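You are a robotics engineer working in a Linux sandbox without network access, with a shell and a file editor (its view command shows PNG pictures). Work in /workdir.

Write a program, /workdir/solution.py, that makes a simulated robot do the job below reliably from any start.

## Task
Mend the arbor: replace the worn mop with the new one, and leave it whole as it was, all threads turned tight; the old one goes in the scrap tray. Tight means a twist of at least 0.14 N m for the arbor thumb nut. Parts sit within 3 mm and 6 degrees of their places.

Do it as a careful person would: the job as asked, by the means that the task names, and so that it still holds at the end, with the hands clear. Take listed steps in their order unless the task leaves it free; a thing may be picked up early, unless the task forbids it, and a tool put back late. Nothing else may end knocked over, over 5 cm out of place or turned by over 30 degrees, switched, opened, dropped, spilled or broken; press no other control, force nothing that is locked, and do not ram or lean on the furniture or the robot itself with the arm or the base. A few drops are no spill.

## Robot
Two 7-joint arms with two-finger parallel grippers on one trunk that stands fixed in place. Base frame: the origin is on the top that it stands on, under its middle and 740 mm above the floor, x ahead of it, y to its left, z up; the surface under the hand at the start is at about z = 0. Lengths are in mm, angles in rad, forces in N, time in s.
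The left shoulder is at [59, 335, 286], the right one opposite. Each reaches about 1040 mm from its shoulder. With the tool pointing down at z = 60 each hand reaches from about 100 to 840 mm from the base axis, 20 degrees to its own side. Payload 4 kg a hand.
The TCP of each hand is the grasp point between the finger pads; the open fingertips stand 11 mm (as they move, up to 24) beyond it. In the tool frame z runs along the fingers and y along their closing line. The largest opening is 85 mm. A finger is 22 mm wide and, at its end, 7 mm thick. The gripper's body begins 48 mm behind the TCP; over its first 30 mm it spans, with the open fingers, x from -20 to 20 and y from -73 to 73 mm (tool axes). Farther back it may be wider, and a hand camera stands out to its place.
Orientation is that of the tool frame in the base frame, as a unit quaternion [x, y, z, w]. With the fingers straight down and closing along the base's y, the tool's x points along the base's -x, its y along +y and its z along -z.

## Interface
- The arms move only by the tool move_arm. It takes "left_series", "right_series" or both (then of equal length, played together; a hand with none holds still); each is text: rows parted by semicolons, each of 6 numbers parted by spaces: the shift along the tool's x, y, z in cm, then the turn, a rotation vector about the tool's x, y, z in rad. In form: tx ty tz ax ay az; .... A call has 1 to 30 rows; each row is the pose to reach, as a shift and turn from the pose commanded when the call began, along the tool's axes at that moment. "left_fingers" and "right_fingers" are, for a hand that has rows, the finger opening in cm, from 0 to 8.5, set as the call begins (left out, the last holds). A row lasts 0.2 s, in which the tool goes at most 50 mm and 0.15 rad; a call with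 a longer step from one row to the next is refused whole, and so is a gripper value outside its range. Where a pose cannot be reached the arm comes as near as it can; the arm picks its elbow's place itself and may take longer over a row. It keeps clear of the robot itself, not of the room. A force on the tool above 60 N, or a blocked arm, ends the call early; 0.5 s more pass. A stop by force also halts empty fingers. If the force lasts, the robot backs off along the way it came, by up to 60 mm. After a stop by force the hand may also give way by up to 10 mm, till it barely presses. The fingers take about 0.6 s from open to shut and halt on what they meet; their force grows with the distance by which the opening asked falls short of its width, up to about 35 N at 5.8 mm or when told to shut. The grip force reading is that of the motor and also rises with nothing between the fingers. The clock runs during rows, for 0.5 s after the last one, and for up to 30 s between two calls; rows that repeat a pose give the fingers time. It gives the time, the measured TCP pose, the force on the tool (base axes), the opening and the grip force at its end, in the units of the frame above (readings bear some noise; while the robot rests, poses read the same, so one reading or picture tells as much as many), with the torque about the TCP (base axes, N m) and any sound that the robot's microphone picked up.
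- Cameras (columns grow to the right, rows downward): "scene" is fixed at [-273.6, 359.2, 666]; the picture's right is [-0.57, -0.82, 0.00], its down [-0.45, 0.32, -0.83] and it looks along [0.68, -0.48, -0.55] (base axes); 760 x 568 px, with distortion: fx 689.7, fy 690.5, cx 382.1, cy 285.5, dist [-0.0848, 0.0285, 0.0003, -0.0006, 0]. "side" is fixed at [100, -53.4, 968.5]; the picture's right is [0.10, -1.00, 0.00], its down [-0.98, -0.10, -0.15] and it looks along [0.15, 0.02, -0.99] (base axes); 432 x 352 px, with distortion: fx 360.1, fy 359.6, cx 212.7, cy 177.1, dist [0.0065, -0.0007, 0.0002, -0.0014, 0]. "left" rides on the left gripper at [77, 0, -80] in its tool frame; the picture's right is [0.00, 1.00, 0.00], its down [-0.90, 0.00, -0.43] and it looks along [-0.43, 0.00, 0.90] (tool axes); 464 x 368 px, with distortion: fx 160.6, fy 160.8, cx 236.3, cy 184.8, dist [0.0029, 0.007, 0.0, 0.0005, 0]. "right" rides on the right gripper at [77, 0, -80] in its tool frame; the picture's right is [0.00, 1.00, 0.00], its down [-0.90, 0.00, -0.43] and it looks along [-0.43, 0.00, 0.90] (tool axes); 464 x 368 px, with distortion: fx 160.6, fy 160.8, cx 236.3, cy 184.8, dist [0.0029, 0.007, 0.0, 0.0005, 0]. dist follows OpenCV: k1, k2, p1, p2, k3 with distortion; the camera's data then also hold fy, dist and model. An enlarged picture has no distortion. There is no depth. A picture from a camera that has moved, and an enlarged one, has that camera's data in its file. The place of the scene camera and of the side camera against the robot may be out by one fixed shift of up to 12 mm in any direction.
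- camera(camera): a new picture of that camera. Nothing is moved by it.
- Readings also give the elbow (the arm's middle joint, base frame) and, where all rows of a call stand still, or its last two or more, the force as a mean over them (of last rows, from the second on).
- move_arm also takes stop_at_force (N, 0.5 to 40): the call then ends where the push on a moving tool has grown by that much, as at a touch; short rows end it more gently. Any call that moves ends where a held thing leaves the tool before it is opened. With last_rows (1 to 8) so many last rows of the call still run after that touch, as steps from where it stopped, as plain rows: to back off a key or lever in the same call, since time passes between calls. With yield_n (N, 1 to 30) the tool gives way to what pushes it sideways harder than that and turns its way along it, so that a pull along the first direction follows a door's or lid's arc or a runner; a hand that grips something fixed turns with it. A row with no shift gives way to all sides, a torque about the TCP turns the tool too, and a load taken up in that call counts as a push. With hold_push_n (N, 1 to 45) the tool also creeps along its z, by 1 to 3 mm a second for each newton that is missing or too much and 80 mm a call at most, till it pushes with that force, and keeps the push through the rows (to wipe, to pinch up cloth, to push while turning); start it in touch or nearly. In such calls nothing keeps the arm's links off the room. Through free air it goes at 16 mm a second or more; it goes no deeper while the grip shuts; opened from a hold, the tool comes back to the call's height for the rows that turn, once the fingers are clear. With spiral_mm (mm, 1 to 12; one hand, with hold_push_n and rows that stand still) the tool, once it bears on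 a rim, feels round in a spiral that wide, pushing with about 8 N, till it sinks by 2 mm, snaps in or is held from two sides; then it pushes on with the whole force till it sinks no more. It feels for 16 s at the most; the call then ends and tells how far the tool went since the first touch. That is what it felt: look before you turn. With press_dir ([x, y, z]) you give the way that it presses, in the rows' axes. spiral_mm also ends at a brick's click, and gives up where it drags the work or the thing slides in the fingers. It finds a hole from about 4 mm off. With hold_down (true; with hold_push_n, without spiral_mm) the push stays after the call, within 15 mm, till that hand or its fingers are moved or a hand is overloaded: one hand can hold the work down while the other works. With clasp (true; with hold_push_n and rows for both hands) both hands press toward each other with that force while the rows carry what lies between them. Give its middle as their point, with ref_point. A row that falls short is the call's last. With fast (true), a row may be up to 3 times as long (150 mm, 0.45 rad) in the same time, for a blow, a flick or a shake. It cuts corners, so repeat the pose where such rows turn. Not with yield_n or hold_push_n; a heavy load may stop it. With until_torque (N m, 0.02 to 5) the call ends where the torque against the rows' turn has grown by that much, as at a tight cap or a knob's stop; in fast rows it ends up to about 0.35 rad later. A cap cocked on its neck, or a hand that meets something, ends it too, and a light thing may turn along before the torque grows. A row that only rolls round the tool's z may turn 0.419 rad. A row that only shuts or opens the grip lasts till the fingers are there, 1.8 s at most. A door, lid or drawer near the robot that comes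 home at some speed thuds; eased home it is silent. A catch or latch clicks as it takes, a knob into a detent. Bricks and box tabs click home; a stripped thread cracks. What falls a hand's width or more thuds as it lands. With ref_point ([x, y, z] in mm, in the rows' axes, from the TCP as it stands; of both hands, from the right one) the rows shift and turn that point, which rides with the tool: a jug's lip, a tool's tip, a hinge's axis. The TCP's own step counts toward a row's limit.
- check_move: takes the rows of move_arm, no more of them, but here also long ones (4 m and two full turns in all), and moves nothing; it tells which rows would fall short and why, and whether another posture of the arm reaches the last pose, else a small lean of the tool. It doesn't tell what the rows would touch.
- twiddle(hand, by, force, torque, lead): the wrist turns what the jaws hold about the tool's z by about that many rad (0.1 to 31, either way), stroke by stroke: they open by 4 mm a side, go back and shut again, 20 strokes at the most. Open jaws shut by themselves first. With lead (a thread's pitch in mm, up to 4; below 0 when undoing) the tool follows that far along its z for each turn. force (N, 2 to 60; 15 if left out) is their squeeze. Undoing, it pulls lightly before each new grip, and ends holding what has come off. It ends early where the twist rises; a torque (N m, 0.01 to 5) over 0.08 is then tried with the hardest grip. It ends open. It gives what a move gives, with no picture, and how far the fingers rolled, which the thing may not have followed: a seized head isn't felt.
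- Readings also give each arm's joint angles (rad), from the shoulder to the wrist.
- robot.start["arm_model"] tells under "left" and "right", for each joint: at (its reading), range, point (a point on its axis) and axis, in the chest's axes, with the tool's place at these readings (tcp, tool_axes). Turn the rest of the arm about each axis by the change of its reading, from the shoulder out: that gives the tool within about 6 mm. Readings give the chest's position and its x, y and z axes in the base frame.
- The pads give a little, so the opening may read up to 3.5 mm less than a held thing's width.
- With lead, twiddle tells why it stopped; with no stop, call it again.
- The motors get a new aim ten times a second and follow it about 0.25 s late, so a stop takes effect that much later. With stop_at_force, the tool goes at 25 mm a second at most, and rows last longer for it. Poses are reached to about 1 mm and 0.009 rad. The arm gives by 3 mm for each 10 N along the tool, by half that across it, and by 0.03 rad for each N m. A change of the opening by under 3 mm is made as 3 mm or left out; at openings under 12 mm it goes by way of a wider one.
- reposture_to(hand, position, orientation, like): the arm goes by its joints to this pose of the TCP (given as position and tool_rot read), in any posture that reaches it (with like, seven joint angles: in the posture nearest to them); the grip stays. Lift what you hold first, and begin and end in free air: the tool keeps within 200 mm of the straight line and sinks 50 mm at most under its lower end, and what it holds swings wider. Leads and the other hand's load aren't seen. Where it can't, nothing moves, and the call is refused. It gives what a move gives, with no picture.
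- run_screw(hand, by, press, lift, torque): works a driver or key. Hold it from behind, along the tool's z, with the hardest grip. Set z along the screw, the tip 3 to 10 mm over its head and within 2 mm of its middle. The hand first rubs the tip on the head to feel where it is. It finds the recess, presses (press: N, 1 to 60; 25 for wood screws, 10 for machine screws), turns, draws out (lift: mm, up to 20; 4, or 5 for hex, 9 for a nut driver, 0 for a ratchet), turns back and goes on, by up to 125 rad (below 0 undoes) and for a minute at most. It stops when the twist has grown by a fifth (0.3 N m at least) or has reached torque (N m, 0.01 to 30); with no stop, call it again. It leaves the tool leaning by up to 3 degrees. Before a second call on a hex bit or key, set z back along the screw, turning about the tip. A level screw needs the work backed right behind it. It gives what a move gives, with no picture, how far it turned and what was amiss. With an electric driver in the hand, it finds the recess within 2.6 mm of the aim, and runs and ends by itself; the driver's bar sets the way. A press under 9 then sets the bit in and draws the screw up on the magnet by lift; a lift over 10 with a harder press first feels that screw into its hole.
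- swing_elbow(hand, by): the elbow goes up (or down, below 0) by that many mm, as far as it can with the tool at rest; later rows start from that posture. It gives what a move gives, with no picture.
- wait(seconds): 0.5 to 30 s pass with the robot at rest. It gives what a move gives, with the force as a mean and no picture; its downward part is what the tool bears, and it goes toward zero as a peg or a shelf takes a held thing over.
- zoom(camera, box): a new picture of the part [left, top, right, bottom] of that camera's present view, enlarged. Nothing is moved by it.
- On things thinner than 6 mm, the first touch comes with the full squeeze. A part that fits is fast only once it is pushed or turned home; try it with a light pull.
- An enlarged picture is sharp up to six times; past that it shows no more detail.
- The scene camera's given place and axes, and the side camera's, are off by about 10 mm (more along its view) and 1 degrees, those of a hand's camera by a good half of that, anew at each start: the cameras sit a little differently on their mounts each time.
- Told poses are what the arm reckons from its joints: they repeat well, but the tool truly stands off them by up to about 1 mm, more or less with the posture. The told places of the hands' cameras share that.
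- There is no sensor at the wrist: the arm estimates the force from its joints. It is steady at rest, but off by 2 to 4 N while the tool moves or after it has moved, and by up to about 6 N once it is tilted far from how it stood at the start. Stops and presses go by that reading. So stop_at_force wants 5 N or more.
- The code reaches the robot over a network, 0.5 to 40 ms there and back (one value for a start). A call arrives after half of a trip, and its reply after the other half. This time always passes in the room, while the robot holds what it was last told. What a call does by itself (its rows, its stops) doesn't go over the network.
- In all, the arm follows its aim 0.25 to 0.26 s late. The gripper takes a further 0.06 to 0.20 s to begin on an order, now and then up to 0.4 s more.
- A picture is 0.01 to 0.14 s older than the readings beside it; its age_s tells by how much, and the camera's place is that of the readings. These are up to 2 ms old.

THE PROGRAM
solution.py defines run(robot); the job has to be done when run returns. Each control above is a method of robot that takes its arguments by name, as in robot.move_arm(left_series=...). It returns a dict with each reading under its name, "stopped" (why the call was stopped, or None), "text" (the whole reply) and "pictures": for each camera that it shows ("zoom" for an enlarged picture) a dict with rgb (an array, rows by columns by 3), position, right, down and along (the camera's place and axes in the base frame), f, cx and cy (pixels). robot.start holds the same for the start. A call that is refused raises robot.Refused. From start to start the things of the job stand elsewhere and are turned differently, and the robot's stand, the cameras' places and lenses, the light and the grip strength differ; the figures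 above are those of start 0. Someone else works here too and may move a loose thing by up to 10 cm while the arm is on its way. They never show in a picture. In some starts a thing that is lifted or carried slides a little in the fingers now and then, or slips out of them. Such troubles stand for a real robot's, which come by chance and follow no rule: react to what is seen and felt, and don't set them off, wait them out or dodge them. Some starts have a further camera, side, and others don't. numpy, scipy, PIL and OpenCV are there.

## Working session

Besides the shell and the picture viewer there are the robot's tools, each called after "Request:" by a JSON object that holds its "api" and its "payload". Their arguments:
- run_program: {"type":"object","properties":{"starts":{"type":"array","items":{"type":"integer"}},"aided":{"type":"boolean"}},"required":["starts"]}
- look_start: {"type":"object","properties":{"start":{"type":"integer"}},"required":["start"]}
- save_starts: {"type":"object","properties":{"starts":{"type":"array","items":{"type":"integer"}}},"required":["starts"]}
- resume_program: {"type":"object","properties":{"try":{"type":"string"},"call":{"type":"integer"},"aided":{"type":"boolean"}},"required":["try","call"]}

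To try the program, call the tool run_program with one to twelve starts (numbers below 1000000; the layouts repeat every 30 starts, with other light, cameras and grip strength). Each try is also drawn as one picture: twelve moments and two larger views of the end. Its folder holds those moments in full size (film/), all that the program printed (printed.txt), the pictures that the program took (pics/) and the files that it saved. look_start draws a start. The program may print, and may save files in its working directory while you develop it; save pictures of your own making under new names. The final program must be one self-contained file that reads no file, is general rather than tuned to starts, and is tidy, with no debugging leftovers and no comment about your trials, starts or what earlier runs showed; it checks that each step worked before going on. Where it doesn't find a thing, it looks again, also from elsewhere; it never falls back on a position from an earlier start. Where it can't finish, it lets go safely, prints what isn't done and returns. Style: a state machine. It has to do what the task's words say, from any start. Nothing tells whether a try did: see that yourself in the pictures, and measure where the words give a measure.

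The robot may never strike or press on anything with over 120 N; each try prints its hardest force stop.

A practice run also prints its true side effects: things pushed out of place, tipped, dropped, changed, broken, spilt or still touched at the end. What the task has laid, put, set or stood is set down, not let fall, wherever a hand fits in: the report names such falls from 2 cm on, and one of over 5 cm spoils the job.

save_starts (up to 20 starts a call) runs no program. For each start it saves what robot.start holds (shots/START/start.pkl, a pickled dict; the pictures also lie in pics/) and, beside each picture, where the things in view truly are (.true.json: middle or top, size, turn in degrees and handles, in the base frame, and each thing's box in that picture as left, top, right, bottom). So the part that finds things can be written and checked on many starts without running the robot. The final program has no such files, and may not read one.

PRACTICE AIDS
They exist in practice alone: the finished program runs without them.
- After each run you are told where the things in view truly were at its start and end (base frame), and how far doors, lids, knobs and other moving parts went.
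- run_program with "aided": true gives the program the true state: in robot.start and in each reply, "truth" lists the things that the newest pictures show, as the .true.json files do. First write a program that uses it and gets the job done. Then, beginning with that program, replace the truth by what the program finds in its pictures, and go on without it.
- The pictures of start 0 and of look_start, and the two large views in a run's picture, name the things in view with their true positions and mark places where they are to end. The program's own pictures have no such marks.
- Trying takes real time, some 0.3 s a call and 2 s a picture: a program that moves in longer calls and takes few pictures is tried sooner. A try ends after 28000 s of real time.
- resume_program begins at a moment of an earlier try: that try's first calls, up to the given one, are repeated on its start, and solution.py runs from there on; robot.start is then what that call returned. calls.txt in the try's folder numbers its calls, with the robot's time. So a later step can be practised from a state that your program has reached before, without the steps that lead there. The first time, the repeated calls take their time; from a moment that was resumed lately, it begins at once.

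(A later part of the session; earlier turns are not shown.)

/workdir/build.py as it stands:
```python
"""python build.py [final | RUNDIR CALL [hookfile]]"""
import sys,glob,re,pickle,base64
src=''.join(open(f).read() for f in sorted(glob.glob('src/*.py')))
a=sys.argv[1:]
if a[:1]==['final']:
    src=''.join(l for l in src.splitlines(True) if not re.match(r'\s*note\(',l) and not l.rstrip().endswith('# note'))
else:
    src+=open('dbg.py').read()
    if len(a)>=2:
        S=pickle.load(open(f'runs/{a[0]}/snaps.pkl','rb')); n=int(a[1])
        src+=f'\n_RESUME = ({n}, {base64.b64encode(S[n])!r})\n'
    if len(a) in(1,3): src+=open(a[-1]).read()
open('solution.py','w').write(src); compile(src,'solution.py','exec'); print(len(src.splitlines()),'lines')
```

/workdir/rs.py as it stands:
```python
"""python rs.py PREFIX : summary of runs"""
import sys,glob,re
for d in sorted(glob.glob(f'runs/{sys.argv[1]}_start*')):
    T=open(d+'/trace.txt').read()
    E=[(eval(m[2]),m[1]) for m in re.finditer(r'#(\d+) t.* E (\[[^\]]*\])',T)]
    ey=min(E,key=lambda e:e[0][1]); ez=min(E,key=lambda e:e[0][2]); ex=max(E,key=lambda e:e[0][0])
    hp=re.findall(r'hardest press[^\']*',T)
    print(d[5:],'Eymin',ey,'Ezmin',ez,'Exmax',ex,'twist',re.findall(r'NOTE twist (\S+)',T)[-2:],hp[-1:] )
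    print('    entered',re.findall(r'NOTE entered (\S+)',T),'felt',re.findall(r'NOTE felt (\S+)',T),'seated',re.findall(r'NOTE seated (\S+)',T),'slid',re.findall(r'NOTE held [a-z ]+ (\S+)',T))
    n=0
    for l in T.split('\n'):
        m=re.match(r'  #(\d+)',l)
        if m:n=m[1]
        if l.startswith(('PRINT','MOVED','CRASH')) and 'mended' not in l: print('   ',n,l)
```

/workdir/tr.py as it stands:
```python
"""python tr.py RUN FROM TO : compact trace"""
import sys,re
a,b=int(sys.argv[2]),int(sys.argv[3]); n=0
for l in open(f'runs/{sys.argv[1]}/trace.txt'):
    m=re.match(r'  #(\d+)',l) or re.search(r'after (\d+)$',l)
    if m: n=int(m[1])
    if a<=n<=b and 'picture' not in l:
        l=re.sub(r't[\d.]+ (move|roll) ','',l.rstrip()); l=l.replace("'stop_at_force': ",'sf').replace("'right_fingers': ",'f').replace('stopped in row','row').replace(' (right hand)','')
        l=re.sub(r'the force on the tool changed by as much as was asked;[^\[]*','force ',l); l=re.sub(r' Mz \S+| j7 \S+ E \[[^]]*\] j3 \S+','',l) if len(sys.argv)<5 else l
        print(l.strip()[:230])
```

```bash
cd /workdir && python build.py final && cmp solution.py final_v1.py && echo same && wc -l solution.py && python rs.py 038 | head -80
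```

```text
1392 lines
same
1392 solution.py
038_start402 Eymin ([59, -337, 707], '165') Ezmin ([211, -31, 541], '179') Exmax ([282, -170, 605], '205') twist ['0.22', '0.38'] []
    entered ['7.06', '7.24', '7.32', '3.32'] felt [] seated ['0.14', '0.56', '0.38', '0.18'] slid ['0.12', '-0.73', '-0.56', '-0.17']
    319 PRINT thumb nut: it still turns
038_start406 Eymin ([112, -300, 702], '331') Ezmin ([186, -7, 524], '179') Exmax ([227, -77, 578], '233') twist ['0.36', '0.50'] []
    entered ['7.07', '7.45', '6.96', '3.60'] felt [] seated ['-0.17', '-0.05', '0.14', '-0.10'] slid ['0.34', '-0.70', '-0.47', '0.20']
038_start407 Eymin ([115, -286, 701], '199') Ezmin ([209, 37, 427], '179') Exmax ([244, -173, 630], '161') twist ['0.46', '0.30'] []
    entered ['7.19', '6.72', '7.29', '3.79'] felt [] seated ['-0.09', '-0.02', '0.11', '-0.29'] slid ['0.36', '-0.36', '-0.61', '-0.02']
```

```bash
cd /workdir && grep -n "def tighten" -A75 solution.py; grep -n "def twist_on_nut" -A40 solution.py
```

```text
1332:    def tighten(self):
1333-        """Try again with a fresh grip: a tight nut resists as soon as the pads have settled on its knurl."""
1334-        self.nut_rise = 0.0
1335-        if self.regrip_nut(self.arbor_yaw()):
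1336-            self.stroke_down()
1337-            if self.arm.yaw > self.arbor_yaw() - 0.8 and self.twist_on_nut() > FIRM:
1338-                self.tight = True
1339-                self.let_go()
1340-                return State.CHECK_SEAT
1341-        return self.retry(State.SCREW_DOWN, "it still turns")
1342-
1343-    def lost(self):
1344-        part = self.part
1345-        self.lying.pop(part, None)
1346-        if self.belongs_next(part) or (*self.stack, part) == OLD_STACK[:len(self.stack) + 1]:
1347-            self.stack.append(part)
1348-            self.travel(at(self.arbor, TRAVEL), self.arbor_yaw(), opening=85)
1349-            if self.sight_stack():
1350-                return self.retry(State.PLAN, "it slipped out onto the spindle")
1351-            self.stack.pop()
1352-        return self.retry(State.SEARCH, "it slipped out")
1353-
1354-    # ------------------------------------------------------------ states: the end
1355-
1356-    def inspect(self):
1357-        self.part = WORN_MOP
1358-        tray = self.find_tray()
1359-        if tray is None or not self.approach(Fit(tray + WORN_MOP.height * UP, UP, 0.0)):
1360-            self.scrapped = False
1361-            self.lying.pop(WORN_MOP, None)
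1362-            return self.retry(State.SEARCH, "it does not show in the tray")
1363-        self.travel(OVERVIEW, 0.0, opening=85)
1364-        return State.REPORT
1365-
1366-    def give_up(self):
1367-        if self.holding:
1368-            spots, costs = self.free_spots(50)
1369-            self.lay(self.lay_for(spots[costs.argmin()]))
1370-        elif self.grips_part():
1371-            self.let_go()
1372-        self.travel(OVERVIEW, 0.0)
1373-        return State.REPORT
1374-
1375-    def report(self):
1376-        undone = [f"the {part.name} is not on the arbor" for part in NEW_STACK if part not in self.stack]
1377-        undone += ["the worn mop is not in the scrap tray"] * (not self.scrapped)
1378-        undone += ["the thumb nut has not been turned tight"] * (not self.tight)
1379-        print("Not done: " + "; ".join(undone) + "." if undone else
1380-              "The arbor is mended and the worn mop lies in the scrap tray.")
1381-        return State.DONE
1382-
1383-
1384-def find_pegs(view, part, fit):
1385-    """Pegs of the board that show beside a part, as (x, y, radius, height)."""
1386-    found = search_level(view, PEG_EDGES, at(fit.top, PEG_TOP), 50, count=12)
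1387-    return [(*peg.top[:2], 3, PEG_TOP) for peg in found
1388-            if peg.score > 0.48 and distance(peg.top, fit.top) > part.radius]
1389-
1390-
1391-def run(robot):
1392-    Job(robot).run()
1296:    def twist_on_nut(self):
1297-        """Turn on a little and let go: the fall of the torque reading is the twist that the nut bore."""
1298-        arm = self.arm
1299-        arm.roll(-0.15, step=0.04, rest=2)
1300-        loaded = arm.twist
1301-        arm.grip(NUT.opening)
1302-        arm.roll(0.0, rest=1)
1303-        return loaded - arm.twist
1304-
1305-    def thread_on(self):
1306-        arm = self.arm
1307-        for _ in range(4):
1308-            arm.move(arm.aim - 1.5 * UP)
1309-            self.stroke_down()
1310-            arm.move(at(arm.aim, arm.position[2]))
1311-            if not self.nut_comes_free():
1312-                return State.SCREW_DOWN
1313-            arm.move(arm.aim - 7 * UP, step=1, stop_at_force=6)
1314-            self.nut_rise = THREAD_LENGTH
1315-            if not self.regrip_nut(self.arbor_yaw()):
1316-                break
1317-        self.let_go()
1318-        return self.retry(State.LOCATE, "it does not catch the thread")
1319-
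1320-    def screw_down(self):
1321-        arm = self.arm
1322-        first, last = yaw_range(self.arbor)
1323-        for _ in range(30):
1324-            if not self.regrip_nut(last if arm.yaw < first + 0.9 else arm.yaw):
1325-                break
1326-            self.stroke_down()
1327-            if (arm.stopped or not self.nut_rise) and self.twist_on_nut() > FIRM:
1328-                return State.TIGHTEN
1329-        self.let_go()
1330-        return self.retry(State.LOCATE, "it does not run down")
1331-
1332-    def tighten(self):
1333-        """Try again with a fresh grip: a tight nut resists as soon as the pads have settled on its knurl."""
1334-        self.nut_rise = 0.0
1335-        if self.regrip_nut(self.arbor_yaw()):
1336-            self.stroke_down()
```

```bash
cd /workdir && sed -n 1255,1304p solution.py; python tr.py 038_start402 300 353 full | cut -c1-260
```

```text
            tip = fit.top
        if not self.sight_held():
            return self.retry(State.SET_DOWN, "it does not show in the fingers")
        if abs(skew_of(part, self.hold.axis)) > 0.07:
            return State.STAND_UP
        touch = tip + part.height / 2 * UP - tool_axes(yaw) @ middle_of(part, self.hold)
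        seat = touch[2] - SPINDLE_TIP + part.seat + THREAD_LENGTH * (part is NUT)
        arm.move(touch + 15 * UP)
        arm.move(touch + 4 * UP, step=5, rest=2)
        arm.move(touch - 7 * UP, step=1, stop_at_force=8)
        if arm.position[2] > touch[2] - 2.2:
            arm.feel_in()
        if seat + 4 < arm.position[2] < touch[2] - 2.2:
            self.slide_to(seat + 4, 3, 10) and arm.move(at(arm.aim, seat - 6), step=1, stop_at_force=7)
        if arm.position[2] > seat + 1.5:
            self.slide_to(touch[2] + 8, 4, 12)
            return self.retry(State.SET_DOWN, "it caught on the spindle")
        self.stack.append(part)
        if part is NUT:
            arm.load, self.nut_rise = None, THREAD_LENGTH
            return State.THREAD_ON
        self.let_go()
        return State.CHECK_SEAT

    def check_seat(self):
        self.travel(at(self.arbor, OVER_ARBOR), self.arbor_yaw())
        if not self.sight_stack():
            return self.retry(State.FIND_ARBOR, "it does not show on its seat")
        if self.part is NUT and self.nut_rise:
            self.tight = False
            return self.retry(State.PLAN, "it is not down on the collar")
        return State.PLAN

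    # ------------------------------------------------------------ states: screwing the nut on

    def stroke_down(self):
        """Turn the nut clockwise as far as the wrist goes, or until it resists."""
        arm, start = self.arm, self.arm.yaw
        arm.roll(yaw_range(self.arbor)[0] + 0.1 - start, until_torque=0.22 if self.nut_rise < 2 * PITCH else 0.45)
        self.nut_rise = max(0.0, self.nut_rise - PITCH * (start - arm.yaw) / math.tau)

    def twist_on_nut(self):
        """Turn on a little and let go: the fall of the torque reading is the twist that the nut bore."""
        arm = self.arm
        arm.roll(-0.15, step=0.04, rest=2)
        loaded = arm.twist
        arm.grip(NUT.opening)
        arm.roll(0.0, rest=1)
        return loaded - arm.twist

#300  [196.6, -44.7, 158.0] yaw 39.6 lean 0.3 F [-1.1, -0.8, 0.3] Mz 0.0 gap 44.4 0.0 j7 2.489 E [155, -263, 690] j3 -0.55   [('nut', [196.0, -45.0, 138.0], -144.0, 0)]
#301  [196.7, -44.6, 156.9] yaw 39.5 lean 0.2 F [-0.3, -0.6, 1.3] Mz -0.03 gap 44.4 0.1 j7 2.484 E [156, -262, 690] j3 -0.548   [('nut', [196.0, -45.0, 138.0], -144.0, 0)]
#302 t562.0 grip {f0.0} [196.9, -44.9, 157.0] yaw 39.5 lean 0.2 F [0.0, -1.0, 0.9] Mz -0.01 gap 30.1 35.8 j7 2.482 E [156, -262, 690] j3 -0.548   [('nut', [196.0, -45.0, 138.0], -144.0, 0)]
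#303 {'until_torque': 0.22} [196.6, -44.8, 156.0] yaw 80.5 lean 0.0 F [-0.2, -0.6, -0.2] Mz -0.15 gap 30.1 35.5 j7 -2.618 E [63, -218, 691] j3 0.586   [('nut', [196.0, -45.0, 137.0], -103.0, 0)]
#304 t569.2 grip {f4.4} [196.5, -44.8, 156.9] yaw 80.3 lean 0.0 F [-0.4, -0.5, 0.3] Mz -0.08 gap 44.1 0.2 j7 -2.621 E [63, -219, 692] j3 0.586   [('nut', [196.0, -45.0, 137.0], -103.0, 0)]
#305  [196.3, -44.4, 156.8] yaw 39.6 lean 0.2 F [-0.3, -0.4, 0.8] Mz -0.09 gap 44.1 0.1 j7 2.471 E [156, -262, 690] j3 -0.55   [('nut', [196.0, -45.0, 137.0], -103.0, 0)]
#306  [196.3, -44.6, 155.7] yaw 39.5 lean 0.2 F [-0.2, -0.8, -0.1] Mz -0.1 gap 44.1 0.1 j7 2.466 E [156, -261, 690] j3 -0.55   [('nut', [196.0, -45.0, 137.0], -103.0, 0)]
#307 t578.1 grip {f0.0} [196.7, -45.0, 155.8] yaw 39.5 lean 0.3 F [1.4, -2.1, 0.9] Mz -0.02 gap 29.7 35.5 j7 2.466 E [156, -261, 690] j3 -0.548   [('nut', [196.0, -45.0, 137.0], -103.0, 0)]
#308 {'until_torque': 0.22} [196.4, -45.0, 155.2] yaw 150.5 lean 0.1 F [-0.8, -0.7, 0.8] Mz -0.33 gap 28.7 35.6 j7 -1.494 E [82, -228, 693] j3 0.353 STOP row 23: the torque grew by the amount asked; the commanded pose is now the m
#309  [196.3, -44.9, 155.2] yaw 143.3 lean 0.0 F [-0.8, -1.1, 0.3] Mz 0.47 gap 29.0 35.7 j7 -1.613 E [80, -227, 693] j3 0.375   [('nut', [196.0, -45.0, 136.0], 12.0, 0)]
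#310 t586.4 grip {f4.4} [196.1, -44.6, 155.1] yaw 142.3 lean 0.0 F [-0.8, -0.1, 1.2] Mz -0.04 gap 44.4 0.0 j7 -1.628 E [80, -227, 693] j3 0.379   [('nut', [196.0, -45.0, 136.0], 12.0, 0)]
#311  [196.1, -44.6, 155.1] yaw 142.3 lean 0.0 F [-0.9, -0.2, 1.2] Mz -0.05 gap 44.4 0.0 j7 -1.628 E [80, -227, 693] j3 0.379   [('nut', [196.0, -45.0, 136.0], 12.0, 0)]
NOTE twist 0.52 0.00
STATE TIGHTEN thumb nut after 311
#312 t588.1 grip {f4.4} [196.1, -44.6, 155.1] yaw 142.3 lean 0.0 F [-0.9, -0.2, 1.1] Mz -0.04 gap 44.4 0.1 j7 -1.628 E [80, -227, 693] j3 0.379   [('nut', [196.0, -45.0, 136.0], 12.0, 0)]
#313  [195.8, -44.8, 155.1] yaw 40.2 lean 0.1 F [-0.6, -1.4, 0.6] Mz -0.03 gap 44.4 0.1 j7 2.478 E [159, -262, 689] j3 -0.565   [('nut', [196.0, -45.0, 136.0], 12.0, 0)]
#314  [196.9, -44.9, 154.8] yaw 40.2 lean 0.1 F [-1.1, -1.8, 0.8] Mz -0.02 gap 44.4 0.1 j7 2.478 E [159, -261, 689] j3 -0.564   [('nut', [196.0, -45.0, 136.0], 12.0, 0)]
#315 t595.5 grip {f0.0} [196.8, -44.8, 154.8] yaw 40.2 lean 0.1 F [-1.5, -0.9, 1.1] Mz -0.1 gap 30.1 36.1 j7 2.48 E [159, -261, 689] j3 -0.564   [('nut', [196.0, -45.0, 136.0], 12.0, 0)]
#316 {'until_torque': 0.22} [196.8, -44.8, 154.7] yaw 36.7 lean 0.1 F [-0.6, -0.7, 1.4] Mz -0.24 gap 28.7 35.9 j7 2.421 E [159, -261, 689] j3 -0.559 STOP row 2: the torque grew by the amount asked; the commanded pose is now the me
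#317  [196.8, -44.9, 154.7] yaw 29.1 lean 0.2 F [-0.3, -0.7, 1.8] Mz 0.21 gap 28.7 35.6 j7 2.304 E [156, -260, 690] j3 -0.531   [('nut', [196.0, -45.0, 136.0], 14.0, 0)]
#318 t599.0 grip {f4.4} [196.8, -44.9, 154.7] yaw 28.6 lean 0.3 F [-0.6, -0.2, 0.8] Mz -0.02 gap 44.4 0.1 j7 2.297 E [156, -260, 690] j3 -0.529   [('nut', [196.0, -45.0, 136.0], 14.0, 0)]
#319  [196.8, -44.9, 154.7] yaw 28.6 lean 0.3 F [-0.6, -0.3, 1.0] Mz 0.0 gap 44.4 0.0 j7 2.297 E [156, -260, 690] j3 -0.529   [('nut', [196.0, -45.0, 136.0], 14.0, 0)]
NOTE twist 0.21 0.00
PRINT thumb nut: it still turns
STATE SCREW_DOWN thumb nut after 319
#320 t600.6 grip {f4.4} [196.8, -44.9, 154.7] yaw 28.6 lean 0.3 F [-0.7, -0.3, 0.8] Mz 0.0 gap 44.4 0.1 j7 2.297 E [156, -260, 690] j3 -0.529   [('nut', [196.0, -45.0, 136.0], 14.0, 0)]
#321  [196.8, -44.9, 154.7] yaw 28.6 lean 0.3 F [-0.6, -0.3, 0.8] Mz -0.01 gap 44.4 0.0 j7 2.297 E [156, -260, 690] j3 -0.529   [('nut', [196.0, -45.0, 136.0], 14.0, 0)]
#322  [196.8, -44.9, 154.7] yaw 28.6 lean 0.3 F [-0.5, -0.3, 0.9] Mz 0.0 gap 44.4 0.1 j7 2.297 E [156, -260, 690] j3 -0.529   [('nut', [196.0, -45.0, 136.0], 14.0, 0)]
#323 t603.6 grip {f0.0} [196.8, -44.9, 154.7] yaw 28.4 lean 0.2 F [-0.5, 0.1, 1.2] Mz 0.01 gap 29.0 35.9 j7 2.292 E [156, -260, 690] j3 -0.529   [('nut', [196.0, -45.0, 136.0], 14.0, 0)]
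#324 {'until_torque': 0.22} [196.6, -45.0, 154.6] yaw 24.5 lean 0.1 F [-0.7, -0.1, 0.7] Mz -0.07 gap 29.0 35.7 j7 2.227 E [155, -260, 690] j3 -0.522 STOP row 2: the torque grew by the amount asked; the commanded pose is now the me
#325  [196.4, -45.0, 154.5] yaw 16.1 lean 0.2 F [-1.1, -1.0, 1.4] Mz 0.09 gap 30.1 36.0 j7 2.094 E [152, -258, 690] j3 -0.49   [('nut', [196.0, -45.0, 136.0], 12.0, 0)]
#326 t607.1 grip {f4.4} [196.4, -45.0, 154.4] yaw 15.7 lean 0.3 F [-0.8, -0.8, 1.7] Mz -0.13 gap 44.1 0.2 j7 2.087 E [152, -258, 690] j3 -0.489   [('nut', [196.0, -45.0, 136.0], 12.0, 0)]
#327  [196.4, -45.1, 154.5] yaw 15.6 lean 0.3 F [-0.8, -0.6, 1.8] Mz -0.13 gap 44.1 0.1 j7 2.087 E [152, -258, 690] j3 -0.489   [('nut', [196.0, -45.0, 136.0], 12.0, 0)]
NOTE twist 0.22 0.00
STATE TIGHTEN thumb nut after 327
#328 t608.8 grip {f4.4} [196.5, -45.1, 154.5] yaw 15.6 lean 0.3 F [-0.7, -0.8, 1.9] Mz -0.12 gap 44.1 0.1 j7 2.087 E [152, -258, 690] j3 -0.489   [('nut', [196.0, -45.0, 136.0], 12.0, 0)]
#329  [196.9, -45.0, 154.8] yaw 39.6 lean 0.1 F [-0.5, -0.7, 0.1] Mz -0.1 gap 44.1 0.0 j7 2.449 E [163, -263, 688] j3 -0.597   [('nut', [196.0, -45.0, 136.0], 12.0, 0)]
#330  [196.8, -44.9, 154.8] yaw 39.5 lean 0.1 F [-0.7, -0.7, 0.2] Mz -0.09 gap 44.1 0.1 j7 2.447 E [163, -263, 688] j3 -0.597   [('nut', [196.0, -45.0, 136.0], 12.0, 0)]
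#331 t612.6 grip {f0.0} [196.8, -44.9, 154.9] yaw 39.5 lean 0.1 F [-0.5, -0.7, 0.3] Mz -0.09 gap 30.1 35.8 j7 2.449 E [163, -263, 688] j3 -0.597   [('nut', [196.0, -45.0, 136.0], 12.0, 0)]
#332 {'until_torque': 0.22} [196.8, -45.0, 154.8] yaw 25.5 lean 0.2 F [0.2, -1.2, 0.5] Mz -0.19 gap 29.0 33.8 j7 2.227 E [157, -261, 689] j3 -0.55 STOP row 3: the torque grew by the amount asked; the commanded pose is now the meas
#333  [196.5, -45.1, 154.7] yaw 17.7 lean 0.2 F [0.1, -0.9, 0.3] Mz 0.22 gap 29.7 35.4 j7 2.101 E [154, -259, 690] j3 -0.518   [('nut', [196.0, -45.0, 136.0], 12.0, 0)]
#334 t616.3 grip {f4.4} [196.5, -45.1, 154.6] yaw 17.1 lean 0.3 F [0.0, -0.7, -0.1] Mz -0.16 gap 43.8 0.1 j7 2.093 E [154, -259, 690] j3 -0.517   [('nut', [196.0, -45.0, 136.0], 12.0, 0)]
#335  [196.5, -45.1, 154.7] yaw 17.1 lean 0.2 F [0.0, -0.6, -0.1] Mz -0.16 gap 43.8 0.1 j7 2.093 E [154, -259, 690] j3 -0.517   [('nut', [196.0, -45.0, 136.0], 12.0, 0)]
NOTE twist 0.38 0.00
#336 t618.0 grip {f4.4} [196.5, -45.1, 154.7] yaw 17.1 lean 0.3 F [-0.1, -0.6, 0.0] Mz -0.17 gap 43.8 0.0 j7 2.093 E [154, -259, 690] j3 -0.517   [('nut', [196.0, -45.0, 136.0], 12.0, 0)]
#337  [196.2, -45.4, 195.5] yaw 17.1 lean 0.1 F [0.0, -1.1, -0.9] Mz -0.18 gap 44.1 0.0 j7 2.162 E [131, -284, 698] j3 -0.55
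STATE CHECK_SEAT thumb nut after 337
#338  [197.0, -44.6, 200.4] yaw 17.1 lean 0.3 F [-0.3, -1.5, -0.9] Mz -0.17 gap 43.8 0.0 j7 2.169 E [129, -286, 699] j3 -0.552
#339  [196.7, -44.5, 199.9] yaw 40.0 lean 0.1 F [-1.5, -1.6, 0.8] Mz -0.07 gap 43.8 0.0 j7 2.541 E [135, -288, 698] j3 -0.63
#340  [196.7, -44.7, 185.1] yaw 40.0 lean 0.1 F [-1.5, -1.1, 2.0] Mz -0.04 gap 43.8 0.0 j7 2.513 E [144, -281, 695] j3 -0.625
NOTE fits thumb nut [(0.76, 0, False)]
NOTE colours thumb nut 0.76 8.94 8.75 0.97
NOTE sight thumb nut [196.46 -44.62 136.  ] ([196.52 -45.19 144.22] [0. 0. 1.] 0.76)
STATE INSPECT worn mop after 341
#342  [197.0, -44.8, 200.4] yaw 39.9 lean 0.1 F [-0.4, -1.0, -0.9] Mz -0.18 gap 44.1 0.2 j7 2.539 E [135, -289, 698] j3 -0.635
#343 {f8.5} [308.5, -210.4, 200.4] yaw 0.2 lean 0.3 F [-0.5, 0.2, 0.6] Mz -0.02 gap 84.7 0.1 j7 2.656 E [95, -331, 705] j3 -0.333
#344 {f8.5} [308.3, -210.0, 200.4] yaw 0.3 lean 0.3 F [-0.5, 0.1, 0.6] Mz -0.02 gap 84.7 0.1 j7 2.655 E [95, -331, 705] j3 -0.333
#347 {f7.2} [264.6, -209.5, 199.7] yaw -0.0 lean 0.7 F [0.7, -0.7, 0.2] Mz 0.02 gap 72.1 0.1 j7 2.62 E [59, -336, 707] j3 -0.363
#348 {sf12, f7.2} [264.5, -209.3, 72.8] yaw -0.0 lean 0.9 F [-0.8, 0.3, 1.0] Mz -0.03 gap 72.1 0.1 j7 2.327 E [204, -289, 679] j3 -0.258
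#349 {f7.2} [264.7, -209.2, 73.2] yaw -0.0 lean 0.7 F [-1.0, 0.4, 1.0] Mz -0.03 gap 72.1 0.0 j7 2.327 E [203, -289, 679] j3 -0.26
NOTE fits worn mop [(0.79, 0, False)]
NOTE colours worn mop 0.79 6.67 3.92 0.47
NOTE sight worn mop [ 263.89 -210.08   11.  ] ([ 264.29 -209.94   18.34] [ 0. -0.  1.] 0.79)
#351  [264.4, -208.9, 200.3] yaw -0.1 lean 0.6 F [-0.1, -1.5, -1.1] Mz -0.03 gap 72.1 0.1 j7 2.616 E [59, -336, 707] j3 -0.36
#352 {f8.5} [300.1, 30.2, 299.3] yaw -0.2 lean 0.3 F [-0.7, -0.6, 1.3] Mz -0.03 gap 84.7 0.0 j7 1.979 E [185, -252, 680] j3 -0.543
#353 {f8.5} [300.2, 30.0, 299.5] yaw -0.2 lean 0.3 F [-0.2, -0.7, 1.2] Mz 0.01 gap 84.7 0.0 j7 1.981 E [184, -253, 680] j3 -0.543
PRINT The arbor is mended and the worn mop lies in the scrap tray.
```

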